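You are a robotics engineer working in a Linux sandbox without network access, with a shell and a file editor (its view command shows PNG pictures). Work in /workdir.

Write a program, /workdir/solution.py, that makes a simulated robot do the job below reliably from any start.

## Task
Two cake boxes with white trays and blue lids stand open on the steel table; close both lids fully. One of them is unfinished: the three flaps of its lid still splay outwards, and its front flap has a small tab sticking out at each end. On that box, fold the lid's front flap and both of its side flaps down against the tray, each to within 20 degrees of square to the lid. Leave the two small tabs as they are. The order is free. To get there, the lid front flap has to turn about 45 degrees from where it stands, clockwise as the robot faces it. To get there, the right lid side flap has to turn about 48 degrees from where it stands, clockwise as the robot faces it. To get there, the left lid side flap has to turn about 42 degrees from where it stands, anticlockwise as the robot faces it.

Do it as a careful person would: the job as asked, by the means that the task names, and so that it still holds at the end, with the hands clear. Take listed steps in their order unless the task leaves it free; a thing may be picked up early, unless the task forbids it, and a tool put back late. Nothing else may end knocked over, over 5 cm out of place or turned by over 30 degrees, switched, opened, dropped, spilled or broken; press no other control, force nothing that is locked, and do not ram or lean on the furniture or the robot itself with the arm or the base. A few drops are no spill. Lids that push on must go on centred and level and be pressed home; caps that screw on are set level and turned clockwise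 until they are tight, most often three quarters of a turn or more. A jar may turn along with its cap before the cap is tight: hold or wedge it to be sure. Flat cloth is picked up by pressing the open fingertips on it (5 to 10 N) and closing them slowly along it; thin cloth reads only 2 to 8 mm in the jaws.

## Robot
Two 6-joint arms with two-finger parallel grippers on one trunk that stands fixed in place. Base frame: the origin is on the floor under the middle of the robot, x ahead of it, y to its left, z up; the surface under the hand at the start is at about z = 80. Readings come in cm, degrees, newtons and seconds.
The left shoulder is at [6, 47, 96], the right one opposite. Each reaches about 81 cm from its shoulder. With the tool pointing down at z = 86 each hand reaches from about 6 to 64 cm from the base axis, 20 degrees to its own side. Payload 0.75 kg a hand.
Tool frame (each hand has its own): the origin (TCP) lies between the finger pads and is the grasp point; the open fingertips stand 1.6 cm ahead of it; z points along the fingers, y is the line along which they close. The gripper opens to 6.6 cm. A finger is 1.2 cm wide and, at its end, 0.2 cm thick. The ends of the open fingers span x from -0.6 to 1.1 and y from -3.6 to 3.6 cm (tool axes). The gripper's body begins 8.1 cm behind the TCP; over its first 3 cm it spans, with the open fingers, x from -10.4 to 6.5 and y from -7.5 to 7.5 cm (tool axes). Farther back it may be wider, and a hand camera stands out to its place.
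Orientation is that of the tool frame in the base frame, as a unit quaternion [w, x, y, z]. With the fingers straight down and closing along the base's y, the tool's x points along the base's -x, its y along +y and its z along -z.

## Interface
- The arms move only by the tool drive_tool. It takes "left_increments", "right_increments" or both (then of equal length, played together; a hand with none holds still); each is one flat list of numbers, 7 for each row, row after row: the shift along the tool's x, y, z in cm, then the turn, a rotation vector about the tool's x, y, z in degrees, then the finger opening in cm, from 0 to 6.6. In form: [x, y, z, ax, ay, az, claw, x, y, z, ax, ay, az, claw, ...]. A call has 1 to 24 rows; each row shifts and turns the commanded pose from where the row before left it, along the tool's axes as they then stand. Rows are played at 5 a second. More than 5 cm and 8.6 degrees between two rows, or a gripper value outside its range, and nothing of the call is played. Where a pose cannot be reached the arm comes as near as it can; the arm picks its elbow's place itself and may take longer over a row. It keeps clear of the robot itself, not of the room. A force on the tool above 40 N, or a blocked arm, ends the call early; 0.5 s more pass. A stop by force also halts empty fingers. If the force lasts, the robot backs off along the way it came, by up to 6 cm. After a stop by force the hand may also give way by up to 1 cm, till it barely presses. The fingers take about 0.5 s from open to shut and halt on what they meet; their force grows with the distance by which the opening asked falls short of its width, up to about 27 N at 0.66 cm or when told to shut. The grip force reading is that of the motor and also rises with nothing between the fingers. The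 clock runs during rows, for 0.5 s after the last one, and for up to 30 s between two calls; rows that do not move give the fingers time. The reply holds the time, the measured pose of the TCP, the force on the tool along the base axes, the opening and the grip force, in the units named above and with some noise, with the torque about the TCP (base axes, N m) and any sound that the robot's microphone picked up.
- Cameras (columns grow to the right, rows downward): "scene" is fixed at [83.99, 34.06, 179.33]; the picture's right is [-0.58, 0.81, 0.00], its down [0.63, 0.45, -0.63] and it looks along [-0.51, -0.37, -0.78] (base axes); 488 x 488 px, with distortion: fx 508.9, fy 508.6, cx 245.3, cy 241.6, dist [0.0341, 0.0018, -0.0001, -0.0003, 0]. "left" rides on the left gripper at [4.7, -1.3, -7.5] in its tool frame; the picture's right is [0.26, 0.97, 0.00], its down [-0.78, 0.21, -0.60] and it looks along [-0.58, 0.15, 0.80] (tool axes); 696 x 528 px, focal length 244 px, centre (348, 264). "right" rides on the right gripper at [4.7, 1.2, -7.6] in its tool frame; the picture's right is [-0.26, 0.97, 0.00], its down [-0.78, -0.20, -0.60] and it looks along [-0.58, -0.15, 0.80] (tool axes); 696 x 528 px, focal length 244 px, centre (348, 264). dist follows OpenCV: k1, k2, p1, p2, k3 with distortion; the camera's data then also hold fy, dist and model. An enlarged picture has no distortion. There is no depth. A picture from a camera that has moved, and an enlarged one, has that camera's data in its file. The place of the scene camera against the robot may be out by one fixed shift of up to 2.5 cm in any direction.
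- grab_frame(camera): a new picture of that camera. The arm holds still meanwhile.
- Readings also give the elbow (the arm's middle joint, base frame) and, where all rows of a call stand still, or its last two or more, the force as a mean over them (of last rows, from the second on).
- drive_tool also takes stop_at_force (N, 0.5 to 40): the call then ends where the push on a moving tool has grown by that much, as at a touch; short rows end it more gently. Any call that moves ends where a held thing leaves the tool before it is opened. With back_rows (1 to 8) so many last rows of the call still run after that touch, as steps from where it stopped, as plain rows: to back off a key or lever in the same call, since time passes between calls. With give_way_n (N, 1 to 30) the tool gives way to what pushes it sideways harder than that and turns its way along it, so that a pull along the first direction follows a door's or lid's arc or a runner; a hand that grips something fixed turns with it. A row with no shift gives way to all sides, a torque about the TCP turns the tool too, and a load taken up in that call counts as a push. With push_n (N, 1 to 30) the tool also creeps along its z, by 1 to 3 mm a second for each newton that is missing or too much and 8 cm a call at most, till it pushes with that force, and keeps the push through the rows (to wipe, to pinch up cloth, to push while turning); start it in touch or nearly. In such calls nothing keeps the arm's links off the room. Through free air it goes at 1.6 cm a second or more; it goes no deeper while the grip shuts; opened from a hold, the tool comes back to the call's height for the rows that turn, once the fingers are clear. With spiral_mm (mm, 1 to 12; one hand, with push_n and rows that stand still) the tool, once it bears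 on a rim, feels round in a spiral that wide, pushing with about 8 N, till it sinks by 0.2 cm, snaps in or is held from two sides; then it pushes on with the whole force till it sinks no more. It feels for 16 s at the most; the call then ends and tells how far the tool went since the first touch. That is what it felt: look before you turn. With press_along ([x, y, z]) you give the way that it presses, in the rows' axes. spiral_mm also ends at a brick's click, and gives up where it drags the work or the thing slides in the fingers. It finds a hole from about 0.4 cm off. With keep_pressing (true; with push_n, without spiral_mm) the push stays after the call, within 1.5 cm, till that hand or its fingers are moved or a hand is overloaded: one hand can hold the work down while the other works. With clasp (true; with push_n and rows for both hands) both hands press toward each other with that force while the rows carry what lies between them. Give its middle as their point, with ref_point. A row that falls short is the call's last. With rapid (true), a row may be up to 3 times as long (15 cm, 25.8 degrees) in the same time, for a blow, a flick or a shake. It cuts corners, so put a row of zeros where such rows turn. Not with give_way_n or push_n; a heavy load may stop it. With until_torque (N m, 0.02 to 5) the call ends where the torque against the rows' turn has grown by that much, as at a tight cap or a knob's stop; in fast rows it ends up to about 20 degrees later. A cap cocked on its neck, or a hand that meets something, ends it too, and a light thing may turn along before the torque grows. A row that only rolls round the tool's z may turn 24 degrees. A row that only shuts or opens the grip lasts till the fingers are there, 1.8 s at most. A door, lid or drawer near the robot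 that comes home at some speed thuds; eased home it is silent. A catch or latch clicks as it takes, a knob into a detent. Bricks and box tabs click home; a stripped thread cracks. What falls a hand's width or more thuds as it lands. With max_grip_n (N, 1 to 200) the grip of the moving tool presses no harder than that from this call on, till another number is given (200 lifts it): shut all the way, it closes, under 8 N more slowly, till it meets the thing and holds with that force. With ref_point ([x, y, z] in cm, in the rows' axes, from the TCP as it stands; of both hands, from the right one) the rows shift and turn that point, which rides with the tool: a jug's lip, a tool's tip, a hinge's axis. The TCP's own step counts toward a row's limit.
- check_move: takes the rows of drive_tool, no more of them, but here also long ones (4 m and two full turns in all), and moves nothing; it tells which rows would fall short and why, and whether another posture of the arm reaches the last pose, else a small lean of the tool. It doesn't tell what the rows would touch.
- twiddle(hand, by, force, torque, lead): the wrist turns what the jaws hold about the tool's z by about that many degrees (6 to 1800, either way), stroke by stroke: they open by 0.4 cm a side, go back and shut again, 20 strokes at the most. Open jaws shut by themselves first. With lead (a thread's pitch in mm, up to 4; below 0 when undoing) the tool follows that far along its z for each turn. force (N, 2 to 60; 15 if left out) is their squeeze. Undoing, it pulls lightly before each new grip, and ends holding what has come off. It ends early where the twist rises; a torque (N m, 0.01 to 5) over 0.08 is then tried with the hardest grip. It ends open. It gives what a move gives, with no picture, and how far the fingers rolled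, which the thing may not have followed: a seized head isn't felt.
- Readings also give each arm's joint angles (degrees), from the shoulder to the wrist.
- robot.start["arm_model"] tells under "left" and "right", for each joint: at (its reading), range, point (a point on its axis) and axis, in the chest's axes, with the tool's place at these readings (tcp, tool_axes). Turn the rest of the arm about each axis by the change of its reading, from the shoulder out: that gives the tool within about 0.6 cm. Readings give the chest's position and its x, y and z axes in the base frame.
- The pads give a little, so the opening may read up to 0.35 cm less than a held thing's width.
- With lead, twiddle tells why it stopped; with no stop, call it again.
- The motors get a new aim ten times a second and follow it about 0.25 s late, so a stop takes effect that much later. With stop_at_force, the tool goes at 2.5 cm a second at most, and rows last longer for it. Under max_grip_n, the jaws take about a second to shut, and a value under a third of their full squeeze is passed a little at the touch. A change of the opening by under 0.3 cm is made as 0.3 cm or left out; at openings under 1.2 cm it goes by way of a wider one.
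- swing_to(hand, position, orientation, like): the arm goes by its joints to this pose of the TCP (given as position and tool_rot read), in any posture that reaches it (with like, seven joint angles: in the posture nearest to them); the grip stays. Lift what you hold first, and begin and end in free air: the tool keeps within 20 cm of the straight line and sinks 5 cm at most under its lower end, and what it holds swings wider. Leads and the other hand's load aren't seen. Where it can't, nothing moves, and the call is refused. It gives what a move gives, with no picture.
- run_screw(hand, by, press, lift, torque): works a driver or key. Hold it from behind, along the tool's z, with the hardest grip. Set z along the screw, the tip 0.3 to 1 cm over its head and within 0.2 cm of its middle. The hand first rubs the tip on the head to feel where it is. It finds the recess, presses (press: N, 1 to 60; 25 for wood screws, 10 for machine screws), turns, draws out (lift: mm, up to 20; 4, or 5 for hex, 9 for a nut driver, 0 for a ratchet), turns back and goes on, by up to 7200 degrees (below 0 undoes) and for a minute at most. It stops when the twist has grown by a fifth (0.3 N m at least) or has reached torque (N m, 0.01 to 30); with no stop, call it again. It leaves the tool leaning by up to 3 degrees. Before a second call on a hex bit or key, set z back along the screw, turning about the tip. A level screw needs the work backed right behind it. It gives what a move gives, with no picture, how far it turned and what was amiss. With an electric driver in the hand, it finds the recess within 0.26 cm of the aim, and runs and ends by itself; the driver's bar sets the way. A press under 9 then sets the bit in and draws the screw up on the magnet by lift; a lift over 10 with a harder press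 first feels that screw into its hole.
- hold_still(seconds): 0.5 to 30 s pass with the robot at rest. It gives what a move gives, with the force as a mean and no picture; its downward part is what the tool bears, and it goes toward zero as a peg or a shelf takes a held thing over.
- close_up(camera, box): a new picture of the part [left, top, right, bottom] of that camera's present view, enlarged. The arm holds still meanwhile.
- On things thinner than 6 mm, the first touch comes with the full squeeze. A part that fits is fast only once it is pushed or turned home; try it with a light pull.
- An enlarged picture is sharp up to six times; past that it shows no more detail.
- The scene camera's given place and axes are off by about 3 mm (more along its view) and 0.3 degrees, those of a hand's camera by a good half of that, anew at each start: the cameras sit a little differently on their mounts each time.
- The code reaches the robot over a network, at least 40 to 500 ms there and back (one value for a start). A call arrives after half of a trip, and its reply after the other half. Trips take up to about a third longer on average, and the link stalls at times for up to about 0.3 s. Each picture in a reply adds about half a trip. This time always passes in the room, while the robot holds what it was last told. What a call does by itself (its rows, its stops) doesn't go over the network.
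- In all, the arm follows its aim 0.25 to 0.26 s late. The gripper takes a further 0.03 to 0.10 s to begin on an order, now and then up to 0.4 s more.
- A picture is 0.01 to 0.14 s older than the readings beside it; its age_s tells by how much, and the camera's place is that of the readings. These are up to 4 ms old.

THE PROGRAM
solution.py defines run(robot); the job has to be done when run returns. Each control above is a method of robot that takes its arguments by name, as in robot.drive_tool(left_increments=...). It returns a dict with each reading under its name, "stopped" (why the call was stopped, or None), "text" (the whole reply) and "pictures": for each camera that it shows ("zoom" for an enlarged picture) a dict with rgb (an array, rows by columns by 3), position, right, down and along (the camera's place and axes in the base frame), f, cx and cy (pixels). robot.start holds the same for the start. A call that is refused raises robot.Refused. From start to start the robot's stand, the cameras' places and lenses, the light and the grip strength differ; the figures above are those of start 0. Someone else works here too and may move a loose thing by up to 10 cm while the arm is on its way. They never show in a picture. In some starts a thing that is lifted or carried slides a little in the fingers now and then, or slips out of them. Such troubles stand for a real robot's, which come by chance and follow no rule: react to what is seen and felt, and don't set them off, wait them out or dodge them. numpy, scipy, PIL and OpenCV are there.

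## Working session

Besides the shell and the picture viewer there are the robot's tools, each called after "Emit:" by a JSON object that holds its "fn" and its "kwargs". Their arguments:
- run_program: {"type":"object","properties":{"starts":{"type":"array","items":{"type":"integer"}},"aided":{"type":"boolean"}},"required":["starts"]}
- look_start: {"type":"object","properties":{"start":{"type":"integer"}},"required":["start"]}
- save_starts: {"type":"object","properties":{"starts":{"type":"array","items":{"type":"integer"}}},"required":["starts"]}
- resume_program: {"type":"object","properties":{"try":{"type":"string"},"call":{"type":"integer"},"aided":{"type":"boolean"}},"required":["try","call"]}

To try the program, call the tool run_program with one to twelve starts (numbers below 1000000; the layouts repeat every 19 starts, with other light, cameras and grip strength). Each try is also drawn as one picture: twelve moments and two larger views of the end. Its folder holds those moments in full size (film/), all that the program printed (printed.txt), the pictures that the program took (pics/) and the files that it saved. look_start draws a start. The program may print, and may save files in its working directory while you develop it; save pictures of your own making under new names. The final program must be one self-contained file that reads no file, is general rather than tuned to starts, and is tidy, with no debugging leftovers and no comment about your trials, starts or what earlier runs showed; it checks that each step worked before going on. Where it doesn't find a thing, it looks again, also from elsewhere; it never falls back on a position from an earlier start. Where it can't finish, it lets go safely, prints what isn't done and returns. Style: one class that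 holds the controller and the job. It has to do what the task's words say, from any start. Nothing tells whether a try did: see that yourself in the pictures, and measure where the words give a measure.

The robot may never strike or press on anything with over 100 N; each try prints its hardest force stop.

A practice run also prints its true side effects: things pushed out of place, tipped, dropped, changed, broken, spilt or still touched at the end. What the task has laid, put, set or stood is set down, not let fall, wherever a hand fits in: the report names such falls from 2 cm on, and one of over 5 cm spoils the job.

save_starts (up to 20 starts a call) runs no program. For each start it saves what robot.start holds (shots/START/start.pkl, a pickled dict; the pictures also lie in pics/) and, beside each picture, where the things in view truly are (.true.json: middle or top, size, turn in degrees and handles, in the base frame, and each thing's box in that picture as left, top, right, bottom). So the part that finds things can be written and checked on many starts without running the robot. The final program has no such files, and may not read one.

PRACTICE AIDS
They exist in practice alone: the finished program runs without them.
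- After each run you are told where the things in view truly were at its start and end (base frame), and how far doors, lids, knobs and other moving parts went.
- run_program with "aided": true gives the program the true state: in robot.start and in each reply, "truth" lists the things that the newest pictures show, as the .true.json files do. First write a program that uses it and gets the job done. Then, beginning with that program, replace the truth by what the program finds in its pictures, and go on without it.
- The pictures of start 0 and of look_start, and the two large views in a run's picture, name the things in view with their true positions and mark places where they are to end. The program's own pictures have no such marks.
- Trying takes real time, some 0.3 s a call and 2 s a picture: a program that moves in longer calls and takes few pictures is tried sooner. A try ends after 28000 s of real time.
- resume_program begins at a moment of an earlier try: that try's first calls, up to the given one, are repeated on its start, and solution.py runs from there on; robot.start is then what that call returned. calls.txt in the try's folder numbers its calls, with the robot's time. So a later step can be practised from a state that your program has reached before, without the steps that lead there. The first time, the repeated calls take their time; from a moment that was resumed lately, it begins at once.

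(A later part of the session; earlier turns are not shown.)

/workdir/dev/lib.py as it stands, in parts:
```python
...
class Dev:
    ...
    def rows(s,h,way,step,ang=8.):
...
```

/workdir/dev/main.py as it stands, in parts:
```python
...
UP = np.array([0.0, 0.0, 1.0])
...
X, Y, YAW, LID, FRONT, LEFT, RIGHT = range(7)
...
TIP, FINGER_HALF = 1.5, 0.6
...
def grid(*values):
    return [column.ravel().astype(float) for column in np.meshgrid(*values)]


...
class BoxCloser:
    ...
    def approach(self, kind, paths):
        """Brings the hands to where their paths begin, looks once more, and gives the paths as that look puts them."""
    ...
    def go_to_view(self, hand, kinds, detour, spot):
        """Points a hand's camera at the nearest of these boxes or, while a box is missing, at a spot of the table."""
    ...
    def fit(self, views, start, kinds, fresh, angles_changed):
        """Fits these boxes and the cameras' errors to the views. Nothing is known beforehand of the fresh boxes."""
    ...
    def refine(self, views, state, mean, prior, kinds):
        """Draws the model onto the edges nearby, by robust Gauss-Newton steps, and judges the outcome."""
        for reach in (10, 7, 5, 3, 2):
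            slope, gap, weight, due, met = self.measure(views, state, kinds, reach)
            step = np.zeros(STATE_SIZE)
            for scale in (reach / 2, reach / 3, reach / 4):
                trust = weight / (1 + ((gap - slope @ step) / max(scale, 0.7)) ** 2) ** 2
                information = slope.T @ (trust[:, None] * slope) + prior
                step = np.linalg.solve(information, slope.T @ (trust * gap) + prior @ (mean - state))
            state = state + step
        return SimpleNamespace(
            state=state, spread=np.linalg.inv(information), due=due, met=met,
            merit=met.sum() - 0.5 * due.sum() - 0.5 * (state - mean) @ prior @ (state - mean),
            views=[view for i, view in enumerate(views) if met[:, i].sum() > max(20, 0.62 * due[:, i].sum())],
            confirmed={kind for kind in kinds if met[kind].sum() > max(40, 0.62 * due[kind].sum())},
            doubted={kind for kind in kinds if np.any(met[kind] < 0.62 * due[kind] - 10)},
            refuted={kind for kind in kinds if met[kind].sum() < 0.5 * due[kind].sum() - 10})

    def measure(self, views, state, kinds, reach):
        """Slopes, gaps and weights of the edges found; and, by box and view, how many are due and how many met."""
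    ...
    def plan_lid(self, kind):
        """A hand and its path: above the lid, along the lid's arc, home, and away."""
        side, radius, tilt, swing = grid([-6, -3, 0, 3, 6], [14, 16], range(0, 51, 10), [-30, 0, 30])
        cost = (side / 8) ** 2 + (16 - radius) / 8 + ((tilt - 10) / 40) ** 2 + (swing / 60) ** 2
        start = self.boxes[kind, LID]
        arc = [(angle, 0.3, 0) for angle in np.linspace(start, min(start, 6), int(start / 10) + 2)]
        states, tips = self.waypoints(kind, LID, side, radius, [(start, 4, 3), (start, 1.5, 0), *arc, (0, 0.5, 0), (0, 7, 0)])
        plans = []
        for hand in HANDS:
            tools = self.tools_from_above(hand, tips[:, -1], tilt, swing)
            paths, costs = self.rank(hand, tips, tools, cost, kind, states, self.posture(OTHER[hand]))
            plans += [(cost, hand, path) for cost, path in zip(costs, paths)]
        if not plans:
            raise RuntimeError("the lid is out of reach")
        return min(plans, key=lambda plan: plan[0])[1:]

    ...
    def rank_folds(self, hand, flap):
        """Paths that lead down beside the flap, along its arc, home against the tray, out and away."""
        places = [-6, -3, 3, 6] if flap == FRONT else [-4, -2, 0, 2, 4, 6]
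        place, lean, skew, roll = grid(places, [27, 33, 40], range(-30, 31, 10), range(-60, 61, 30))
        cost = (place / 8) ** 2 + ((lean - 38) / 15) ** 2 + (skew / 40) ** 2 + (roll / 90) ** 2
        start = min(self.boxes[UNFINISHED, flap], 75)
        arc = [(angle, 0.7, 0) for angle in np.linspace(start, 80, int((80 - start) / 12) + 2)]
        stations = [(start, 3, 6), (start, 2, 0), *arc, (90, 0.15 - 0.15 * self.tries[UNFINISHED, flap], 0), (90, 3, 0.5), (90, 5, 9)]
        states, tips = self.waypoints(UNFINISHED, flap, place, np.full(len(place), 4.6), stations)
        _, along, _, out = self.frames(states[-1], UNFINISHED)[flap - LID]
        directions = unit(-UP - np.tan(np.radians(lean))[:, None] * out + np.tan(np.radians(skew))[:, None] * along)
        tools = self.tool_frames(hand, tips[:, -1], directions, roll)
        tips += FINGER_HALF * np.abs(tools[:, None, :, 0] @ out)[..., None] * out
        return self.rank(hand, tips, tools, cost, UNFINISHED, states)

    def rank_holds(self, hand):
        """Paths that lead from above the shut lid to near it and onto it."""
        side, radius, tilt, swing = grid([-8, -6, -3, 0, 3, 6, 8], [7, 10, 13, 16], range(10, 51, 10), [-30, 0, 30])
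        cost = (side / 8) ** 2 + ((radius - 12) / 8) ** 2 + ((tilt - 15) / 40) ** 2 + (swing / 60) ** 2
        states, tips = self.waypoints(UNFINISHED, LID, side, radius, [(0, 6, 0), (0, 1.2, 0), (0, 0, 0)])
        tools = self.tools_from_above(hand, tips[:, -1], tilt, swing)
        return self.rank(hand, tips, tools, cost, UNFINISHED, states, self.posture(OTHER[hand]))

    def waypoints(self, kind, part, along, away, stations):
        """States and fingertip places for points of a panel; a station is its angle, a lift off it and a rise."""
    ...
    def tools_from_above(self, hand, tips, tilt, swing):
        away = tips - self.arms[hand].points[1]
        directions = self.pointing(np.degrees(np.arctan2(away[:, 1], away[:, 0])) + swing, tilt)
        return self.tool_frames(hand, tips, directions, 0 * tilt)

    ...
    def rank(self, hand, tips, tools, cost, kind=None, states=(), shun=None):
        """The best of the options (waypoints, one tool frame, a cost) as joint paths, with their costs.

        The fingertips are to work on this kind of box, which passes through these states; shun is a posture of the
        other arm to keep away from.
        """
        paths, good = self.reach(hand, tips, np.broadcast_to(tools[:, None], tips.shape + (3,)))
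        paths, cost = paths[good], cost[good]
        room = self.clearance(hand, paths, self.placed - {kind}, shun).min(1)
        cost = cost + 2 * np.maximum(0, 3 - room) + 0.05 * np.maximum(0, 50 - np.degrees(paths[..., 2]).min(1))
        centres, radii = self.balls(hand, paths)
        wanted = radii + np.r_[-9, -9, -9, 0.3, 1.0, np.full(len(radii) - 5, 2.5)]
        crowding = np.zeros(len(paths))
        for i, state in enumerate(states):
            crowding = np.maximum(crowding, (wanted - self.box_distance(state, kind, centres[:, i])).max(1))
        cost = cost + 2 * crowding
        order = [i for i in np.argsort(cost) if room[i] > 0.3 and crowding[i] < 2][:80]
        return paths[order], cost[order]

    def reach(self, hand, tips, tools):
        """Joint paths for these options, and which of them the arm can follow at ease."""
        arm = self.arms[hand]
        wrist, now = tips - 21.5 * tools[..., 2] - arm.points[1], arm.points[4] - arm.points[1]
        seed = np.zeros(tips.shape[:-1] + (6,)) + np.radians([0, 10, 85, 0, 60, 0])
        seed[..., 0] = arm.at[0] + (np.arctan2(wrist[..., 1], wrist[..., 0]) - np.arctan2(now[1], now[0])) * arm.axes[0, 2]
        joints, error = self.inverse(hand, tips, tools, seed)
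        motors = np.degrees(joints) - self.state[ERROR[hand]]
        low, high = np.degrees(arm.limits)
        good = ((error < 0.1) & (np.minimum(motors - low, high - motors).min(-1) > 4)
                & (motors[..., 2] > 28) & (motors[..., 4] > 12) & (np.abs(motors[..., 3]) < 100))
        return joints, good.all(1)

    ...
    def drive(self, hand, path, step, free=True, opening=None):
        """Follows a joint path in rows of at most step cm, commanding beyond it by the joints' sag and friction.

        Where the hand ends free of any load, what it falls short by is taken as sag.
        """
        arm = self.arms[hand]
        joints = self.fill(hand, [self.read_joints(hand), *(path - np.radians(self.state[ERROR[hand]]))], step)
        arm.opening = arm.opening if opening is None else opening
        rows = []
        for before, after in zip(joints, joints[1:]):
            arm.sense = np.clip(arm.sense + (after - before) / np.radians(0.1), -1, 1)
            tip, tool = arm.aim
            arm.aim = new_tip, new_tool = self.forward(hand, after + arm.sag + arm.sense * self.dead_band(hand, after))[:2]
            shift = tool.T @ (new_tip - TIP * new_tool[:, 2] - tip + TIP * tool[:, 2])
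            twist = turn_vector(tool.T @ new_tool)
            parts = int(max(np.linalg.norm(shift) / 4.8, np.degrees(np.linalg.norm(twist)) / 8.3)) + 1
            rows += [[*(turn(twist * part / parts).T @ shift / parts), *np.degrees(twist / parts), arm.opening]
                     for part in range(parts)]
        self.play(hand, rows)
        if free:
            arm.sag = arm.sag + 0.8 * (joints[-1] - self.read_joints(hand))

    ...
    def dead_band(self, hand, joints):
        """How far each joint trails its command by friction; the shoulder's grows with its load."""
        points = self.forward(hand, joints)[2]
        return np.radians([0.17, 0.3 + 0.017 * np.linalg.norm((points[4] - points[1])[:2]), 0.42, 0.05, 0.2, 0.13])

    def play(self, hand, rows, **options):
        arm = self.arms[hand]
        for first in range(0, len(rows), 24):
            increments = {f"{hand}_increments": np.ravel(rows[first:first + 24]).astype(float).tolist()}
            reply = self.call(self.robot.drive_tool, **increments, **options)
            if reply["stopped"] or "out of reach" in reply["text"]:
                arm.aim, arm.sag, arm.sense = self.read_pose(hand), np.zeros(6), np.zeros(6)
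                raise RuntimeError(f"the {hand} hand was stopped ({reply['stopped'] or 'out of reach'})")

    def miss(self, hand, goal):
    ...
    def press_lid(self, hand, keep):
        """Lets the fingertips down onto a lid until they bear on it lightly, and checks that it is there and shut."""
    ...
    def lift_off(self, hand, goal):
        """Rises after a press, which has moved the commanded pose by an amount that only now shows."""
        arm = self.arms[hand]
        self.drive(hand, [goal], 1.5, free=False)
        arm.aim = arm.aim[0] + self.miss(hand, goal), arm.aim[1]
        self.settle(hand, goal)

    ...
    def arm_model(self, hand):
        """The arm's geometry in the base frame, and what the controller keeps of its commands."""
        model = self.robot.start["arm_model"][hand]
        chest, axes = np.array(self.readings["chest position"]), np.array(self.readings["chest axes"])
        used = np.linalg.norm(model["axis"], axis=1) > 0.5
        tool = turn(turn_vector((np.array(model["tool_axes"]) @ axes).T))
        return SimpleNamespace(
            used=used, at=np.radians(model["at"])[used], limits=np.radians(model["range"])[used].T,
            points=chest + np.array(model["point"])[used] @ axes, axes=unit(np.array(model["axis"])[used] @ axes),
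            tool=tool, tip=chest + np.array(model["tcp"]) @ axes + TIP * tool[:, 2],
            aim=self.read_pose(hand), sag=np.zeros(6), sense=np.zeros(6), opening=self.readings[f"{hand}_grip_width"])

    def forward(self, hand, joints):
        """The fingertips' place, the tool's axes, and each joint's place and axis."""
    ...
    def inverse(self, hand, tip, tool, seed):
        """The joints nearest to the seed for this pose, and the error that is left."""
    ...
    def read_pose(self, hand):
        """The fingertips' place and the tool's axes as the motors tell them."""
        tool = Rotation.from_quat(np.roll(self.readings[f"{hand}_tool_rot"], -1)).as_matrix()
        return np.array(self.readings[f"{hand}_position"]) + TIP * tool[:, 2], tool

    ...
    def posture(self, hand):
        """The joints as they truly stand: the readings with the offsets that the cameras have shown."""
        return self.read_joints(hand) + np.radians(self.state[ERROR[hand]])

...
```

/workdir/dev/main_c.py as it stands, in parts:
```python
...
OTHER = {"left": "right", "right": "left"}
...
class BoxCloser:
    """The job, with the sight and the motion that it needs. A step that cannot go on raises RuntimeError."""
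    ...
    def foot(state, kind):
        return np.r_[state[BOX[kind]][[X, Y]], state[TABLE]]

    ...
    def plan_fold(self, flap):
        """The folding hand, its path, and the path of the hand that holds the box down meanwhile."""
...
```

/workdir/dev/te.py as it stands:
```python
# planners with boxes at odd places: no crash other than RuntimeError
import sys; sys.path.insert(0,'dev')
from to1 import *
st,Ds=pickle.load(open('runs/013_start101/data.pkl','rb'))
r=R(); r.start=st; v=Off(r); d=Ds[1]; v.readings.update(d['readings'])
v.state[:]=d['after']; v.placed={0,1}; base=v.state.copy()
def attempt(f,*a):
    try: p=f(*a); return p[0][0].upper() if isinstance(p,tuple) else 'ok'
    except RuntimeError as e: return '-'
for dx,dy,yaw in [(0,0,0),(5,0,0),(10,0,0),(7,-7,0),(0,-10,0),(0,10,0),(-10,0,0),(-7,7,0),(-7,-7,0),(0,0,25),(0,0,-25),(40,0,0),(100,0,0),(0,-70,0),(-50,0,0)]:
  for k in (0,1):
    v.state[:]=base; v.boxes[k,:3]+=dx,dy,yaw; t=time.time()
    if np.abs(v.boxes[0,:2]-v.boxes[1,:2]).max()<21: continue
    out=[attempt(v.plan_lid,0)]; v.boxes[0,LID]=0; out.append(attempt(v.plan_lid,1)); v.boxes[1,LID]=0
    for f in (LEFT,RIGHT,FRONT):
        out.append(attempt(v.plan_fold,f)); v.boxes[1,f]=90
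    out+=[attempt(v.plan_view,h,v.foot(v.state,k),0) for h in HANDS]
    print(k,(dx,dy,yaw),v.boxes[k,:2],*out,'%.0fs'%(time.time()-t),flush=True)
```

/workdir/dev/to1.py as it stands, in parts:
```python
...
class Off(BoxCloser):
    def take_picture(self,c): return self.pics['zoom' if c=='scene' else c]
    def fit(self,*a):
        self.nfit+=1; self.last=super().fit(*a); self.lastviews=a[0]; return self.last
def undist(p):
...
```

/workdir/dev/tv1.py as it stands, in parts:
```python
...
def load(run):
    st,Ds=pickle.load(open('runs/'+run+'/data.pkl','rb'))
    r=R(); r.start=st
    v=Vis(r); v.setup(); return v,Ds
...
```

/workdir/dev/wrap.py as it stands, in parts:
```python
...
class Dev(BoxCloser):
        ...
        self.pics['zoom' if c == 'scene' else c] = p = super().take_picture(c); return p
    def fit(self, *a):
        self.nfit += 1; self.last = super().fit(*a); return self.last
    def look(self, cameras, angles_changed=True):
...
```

```bash
cd /workdir; python3 - <<'E'
p='dev/main.py'; s=open(p).read()
def rep(a,b):
    global s
    assert s.count(a)==1,a
    s=s.replace(a,b)
rep('''        states, tips = self.waypoints(kind, LID, side, radius, [(start, 4, 3), (start, 1.5, 0), *arc, (0, 0.5, 0), (0, 7, 0)])
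''','''        stations = [(start, 4, 3), (start, 1.5, 0), *arc, (0, 0.5, 0), (0, 7, 0)]
        states, tips = self.waypoints(kind, LID, side, radius, stations)
''')
rep('''        stations = [(start, 3, 6), (start, 2, 0), *arc, (90, 0.15 - 0.15 * self.tries[UNFINISHED, flap], 0), (90, 3, 0.5), (90, 5, 9)]
''','''        deeper = 0.15 * (self.tries[UNFINISHED, flap] - 1)
        stations = [(start, 3, 6), (start, 2, 0), *arc, (90, -deeper, 0), (90, 3, 0.5), (90, 5, 9)]
''')
rep('''        seed[..., 0] = arm.at[0] + (np.arctan2(wrist[..., 1], wrist[..., 0]) - np.arctan2(now[1], now[0])) * arm.axes[0, 2]
''','''        swing = np.arctan2(wrist[..., 1], wrist[..., 0]) - np.arctan2(now[1], now[0])
        seed[..., 0] = arm.at[0] + swing * arm.axes[0, 2]
''')
rep('''            arm.aim = new_tip, new_tool = self.forward(hand, after + arm.sag + arm.sense * self.dead_band(hand, after))[:2]
''','''            command = after + arm.sag + arm.sense * self.dead_band(hand, after)
            arm.aim = new_tip, new_tool = self.forward(hand, command)[:2]
''')
rep('''            state=state, spread=np.linalg.inv(information), due=due, met=met,
''','''            state=state, spread=np.linalg.inv(information),
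''')
rep("grid(places, [27, 33, 40], range(-30, 31, 10), range(-60, 61, 30))","grid(places, [27, 33, 40, 50], range(-50, 51, 10), range(-60, 61, 30))")
rep("grid([-8, -6, -3, 0, 3, 6, 8], [7, 10, 13, 16], range(10, 51, 10), [-30, 0, 30])","grid([-8, -6, -3, 0, 3, 6, 8], [7, 10, 13, 16], range(10, 71, 10), [-30, 0, 30])")
open(p,'w').write(s)
E
python3 dev/te.py | head -22
```

```text
0 (0, 0, 0) [41.1 18.1] L R L R L ok ok 8s
1 (0, 0, 0) [ 56.8 -13.6] L R L R L ok ok 8s
0 (5, 0, 0) [46.1 18.1] L R L R L ok ok 7s
1 (5, 0, 0) [ 61.8 -13.6] L R L R L ok ok 7s
0 (10, 0, 0) [51.1 18.1] L R L R L ok ok 7s
1 (10, 0, 0) [ 66.8 -13.6] L R - R L ok ok 6s
0 (7, -7, 0) [48.1 11.1] L R - R L ok ok 8s
1 (7, -7, 0) [ 63.8 -20.6] L R - - - ok ok 7s
0 (0, -10, 0) [41.1  8.1] L R L R R ok ok 7s
1 (0, -10, 0) [ 56.8 -23.6] L R L - L ok ok 7s
0 (0, 10, 0) [41.1 28.1] L R L R L ok ok 9s
1 (0, 10, 0) [56.8 -3.6] L R L R L ok ok 9s
0 (-10, 0, 0) [31.1 18.1] L R L R L ok ok 8s
1 (-10, 0, 0) [ 46.8 -13.6] L R L R L ok ok 8s
0 (-7, 7, 0) [34.1 25.1] L R L R L ok ok 8s
1 (-7, 7, 0) [49.8 -6.6] L R L R L ok ok 8s
0 (-7, -7, 0) [34.1 11.1] L R L R L ok ok 8s
1 (-7, -7, 0) [ 49.8 -20.6] L R L R L ok ok 8s
0 (0, 0, 25) [41.1 18.1] L R L R L ok ok 8s
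1 (0, 0, 25) [ 56.8 -13.6] L R L R R ok ok 8s
0 (0, 0, -25) [41.1 18.1] L R L R L ok ok 9s
1 (0, 0, -25) [ 56.8 -13.6] L R - R L ok ok 8sTraceback (most recent call last):
  File "/workdir/dev/te.py", line 18, in <module>
    print(k,(dx,dy,yaw),v.boxes[k,:2],*out,'%.0fs'%(time.time()-t),flush=True)
    ~~~~~^^^^^^^^^^^^^^^^^^^^^^^^^^^^^^^^^^^^^^^^^^^^^^^^^^^^^^^^^^^^^^^^^^^^^
BrokenPipeError: [Errno 32] Broken pipe
Exception ignored on flushing sys.stdout:
BrokenPipeError: [Errno 32] Broken pipe
```

```bash
cd /workdir; cat > dev/tp.py <<'E'
# which options do the planners choose in the recorded runs?
import sys,importlib,pickle,numpy as np; sys.path.insert(0,'dev')
np.set_printoptions(precision=0,suppress=True,linewidth=220)
class R: pass
for run in ('013_start101','013_start109','013_start110'):
  st,Ds=pickle.load(open(f'runs/{run}/data.pkl','rb'))
  for mod in sys.argv[1:]:
    m=importlib.import_module(mod); r=R(); r.start=st; v=m.BoxCloser(r)
    for a,b in zip(Ds,Ds[1:]):
        f={'preleft':m.LEFT,'preright':m.RIGHT,'prefront':m.FRONT}.get(b['tag'])
        if not f: continue
        v.readings.update(a['readings']); v.state[:]=a['after']; v.placed={0,1}; v.tries[1,f]=1
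        h,p,hold=v.plan_fold(f); t,T,_,_=v.forward(h,p[-3]); u,U,_,_=v.forward(m.OTHER[h],hold[-1])
        print(run[9:],mod.ljust(7),b['tag'].ljust(9),h[0],t-v.foot(v.state,1),100*T[:,2],np.degrees(p[-3]),'| hold',u-v.foot(v.state,1),100*U[:,2],np.degrees(hold[-1]))
E
python3 dev/tp.py main_c main
```

```text
101 main_c  preleft   l [ 4. 10.  3.] [ 40. -59. -70.] [39. 65. 34. 19. 38. 44.] | hold [-3.  0.  8.] [ 28.  20. -94.] [35. 35. 72. -0. 52. -0.]
101 main_c  preright  r [ -0. -10.   3.] [ -0.  64. -77.] [ 11.  44.  74.  45.  63. -37.] | hold [-6.  6.  8.] [ 41. -50. -77.] [51. 51. 51.  0. 38. -0.]
101 main_c  prefront  l [-10.   6.   3.] [ 62. -26. -74.] [ 61.  53.  57. -39.  41.   5.] | hold [-0. -3.  8.] [ 29.  18. -94.] [31. 37. 69. -0. 54. -0.]
101 main    preleft   l [ 4. 10.  3.] [ 40. -59. -70.] [39. 65. 34. 19. 38. 44.] | hold [-3.  0.  8.] [ 28.  20. -94.] [35. 35. 72. -0. 52. -0.]
101 main    preright  r [ -0. -10.   3.] [ -0.  64. -77.] [ 11.  44.  74.  45.  63. -37.] | hold [-6.  6.  8.] [ 41. -50. -77.] [51. 51. 51.  0. 38. -0.]
101 main    prefront  l [-10.   6.   3.] [ 62. -26. -74.] [ 61.  53.  57. -39.  41.   5.] | hold [-0. -3.  8.] [ 29.  18. -94.] [31. 37. 69. -0. 54. -0.]
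109 main_c  preleft   l [ 2. 10.  3.] [ -0. -64. -77.] [ 33.  56.  50.  40.  57. -62.] | hold [-3.  0.  8.] [ 37.  34. -87.] [42. 29. 87.  0. 34. -0.]
109 main_c  preright  r [ -0. -10.   3.] [  0.  64. -77.] [ 18.  38.  86.  49.  54. -46.] | hold [-6.  3.  8.] [ 30. -40. -87.] [53. 46. 57.  0. 48. -0.]
109 main_c  prefront  l [-10.   3.   3.] [ 64.  -0. -77.] [ 67.  55.  53. -42.  62.  32.] | hold [ 3. -3.  8.] [ 28.  20. -94.] [36. 41. 63.  0. 57. -0.]
109 main    preleft   l [ 2. 10.  3.] [ -0. -64. -77.] [ 33.  56.  50.  40.  57. -62.] | hold [-3.  0.  8.] [ 37.  34. -87.] [42. 29. 87.  0. 34. -0.]
109 main    preright  r [ -0. -10.   3.] [  0.  64. -77.] [ 18.  38.  86.  49.  54. -46.] | hold [-6.  3.  8.] [ 30. -40. -87.] [53. 46. 57.  0. 48. -0.]
109 main    prefront  l [-10.   3.   3.] [ 64.  -0. -77.] [ 67.  55.  53. -42.  62.  32.] | hold [ 3. -3.  8.] [ 28.  20. -94.] [36. 41. 63.  0. 57. -0.]
110 main_c  preleft   l [ 2. 10.  3.] [-13. -64. -76.] [ 27.  56.  50.  43.  68. -30.] | hold [-3. -0.  8.] [ 24.  24. -94.] [46. 43. 59.  0. 58. -0.]
110 main_c  preright  r [ -0. -10.   3.] [ -0.  64. -77.] [ 23.  41.  80.  48.  53. -44.] | hold [-3.  3.  8.] [ 34. -37. -87.] [48. 41. 65. -0. 44. -0.]
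110 main_c  prefront  l [-10.   3.   3.] [ 64. -13. -76.] [ 64.  41.  81. -50.  42.  17.] | hold [-0. -3.  8.] [ 16.  47. -87.] [ 36.  40.  68.  23.  50. -21.]
110 main    preleft   l [ 2. 10.  3.] [-13. -64. -76.] [ 27.  56.  50.  43.  68. -30.] | hold [-3. -0.  8.] [ 24.  24. -94.] [46. 43. 59.  0. 58. -0.]
110 main    preright  r [ -0. -10.   3.] [ -0.  64. -77.] [ 23.  41.  80.  48.  53. -44.] | hold [-3.  3.  8.] [ 34. -37. -87.] [48. 41. 65. -0. 44. -0.]
110 main    prefront  l [-10.   3.   3.] [ 64. -13. -76.] [ 64.  41.  81. -50.  42.  17.] | hold [-0. -3.  8.] [ 16.  47. -87.] [ 36.  40.  68.  23.  50. -21.]
```

```bash
cd /workdir; python3 - <<'E'
p='dev/main.py'; s=open(p).read()
def rep(a,b):
    global s
    assert s.count(a)==1,a
    s=s.replace(a,b)
rep('''        cost = cost + 2 * np.maximum(0, 3 - room) + 0.05 * np.maximum(0, 50 - np.degrees(paths[..., 2]).min(1))
''','''        stretch = self.arms[hand].bend - np.degrees(paths[..., 2]).min(1)
        cost = cost + 2 * np.maximum(0, 3 - room) + 0.05 * np.maximum(0, stretch)
''')
rep('''    def play(self, hand, rows, **options):
        arm = self.arms[hand]
''','''    def play(self, hand, rows, **options):
        """Sends the rows. A stretched arm reads its friction as force, so each stop asks for a more bent elbow."""
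        arm = self.arms[hand]
''')
rep('''                arm.aim, arm.sag, arm.sense = self.read_pose(hand), np.zeros(6), np.zeros(6)
''','''                arm.aim, arm.sag, arm.sense = self.read_pose(hand), np.zeros(6), np.zeros(6)
                arm.bend += 10
''')
rep('''            tool=tool, tip=chest + np.array(model["tcp"]) @ axes + TIP * tool[:, 2],
''','''            tool=tool, tip=chest + np.array(model["tcp"]) @ axes + TIP * tool[:, 2], bend=50,
''')
open(p,'w').write(s)
add='''    def measure(self, *a):
        self.measured = super().measure(*a); return self.measured
    def refine(self, *a):
        f = super().refine(*a); f.due, f.met = self.measured[3:]; return f
'''
for p,a in (('dev/wrap.py','    def fit(self, *a):\n'),('dev/to1.py','    def fit(self,*a):\n')):
    s=open(p).read(); rep(a,add+a); open(p,'w').write(s)
E
cat > dev/fault2.py <<'E'


class Fault(Dev):
    def __init__(self, robot):
        super().__init__(robot)
        p = robot.start['pictures']['scene']['position']
        self.mode = min(MODES, key=lambda m: np.linalg.norm(np.array(m[0]) - p))[1]; print('MODE', self.mode)
        self.dragged = False
    def free_of_robot(self, view):
        return super().free_of_robot(view) * (0 if self.mode == 'blind' and view.camera == 'scene' else 1)
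    def fold_flap(self, flap):
        if self.mode != 'blind' and not self.dragged:
            self.dragged = True; self.tag = 'drag'; hand = 'right'; dx, dy, side = self.mode
            z = np.zeros(1)
            states, tips = self.waypoints(1, LID, z + side, z + 12, [(0, 7, 0), (0, 1.2, 0), (0, 0, 0)])
            paths, _ = self.rank(hand, tips, self.tools_from_above(hand, tips[:, -1], z + 25, z), z, 1, states)
            (above, near, _), = self.approach(1, {hand: paths[0]})
            self.drive(hand, [near], 1.5); self.press_lid(hand, False); arm = self.arms[hand]
            before = self.read_pose(hand)[0]
            self.play(hand, [[*(arm.aim[1].T @ [dx, dy, 0] / 20), 0, 0, 0, 0]] * 20, push_n=6, press_along=(arm.aim[1].T @ -UP).tolist())
            arm.aim = arm.aim[0] + self.read_pose(hand)[0] - before, arm.aim[1]
            tip, tool, _, _ = self.forward(hand, self.posture(hand))
            self.lift_off(hand, self.inverse(hand, tip + 9 * UP, tool, self.posture(hand))[0])
            self.go_to_view(hand, [1], 0, (45, 22))
        super().fold_flap(flap)


def run(robot):
    Fault(robot).run()
E
python3 - <<'E'
import pickle
M=[]
for n,m in ((104,'blind'),(105,'blind'),(106,(-5,-6,4)),(107,(0,-8,-4)),(108,(3,-5,0))):
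    st=pickle.load(open(f'/workdir/shots/{n}/start.pkl','rb')); M.append((list(map(float,st['pictures']['scene']['position'])),m))
open('/workdir/solution.py','w').write(open('/workdir/dev/main.py').read()+open('/workdir/dev/wrap.py').read()+f'\nMODES = {M}\n'+open('/workdir/dev/fault2.py').read())
print(M)
E
```

```text
[([67.74, 41.38, 166.9], 'blind'), ([71.75, 60.39, 197.02], 'blind'), ([62.18, 66.25, 199.65], (-5, -6, 4)), ([85.02, 78.7, 230.18], (0, -8, -4)), ([92.09, 11.95, 156.7], (3, -5, 0))]
```

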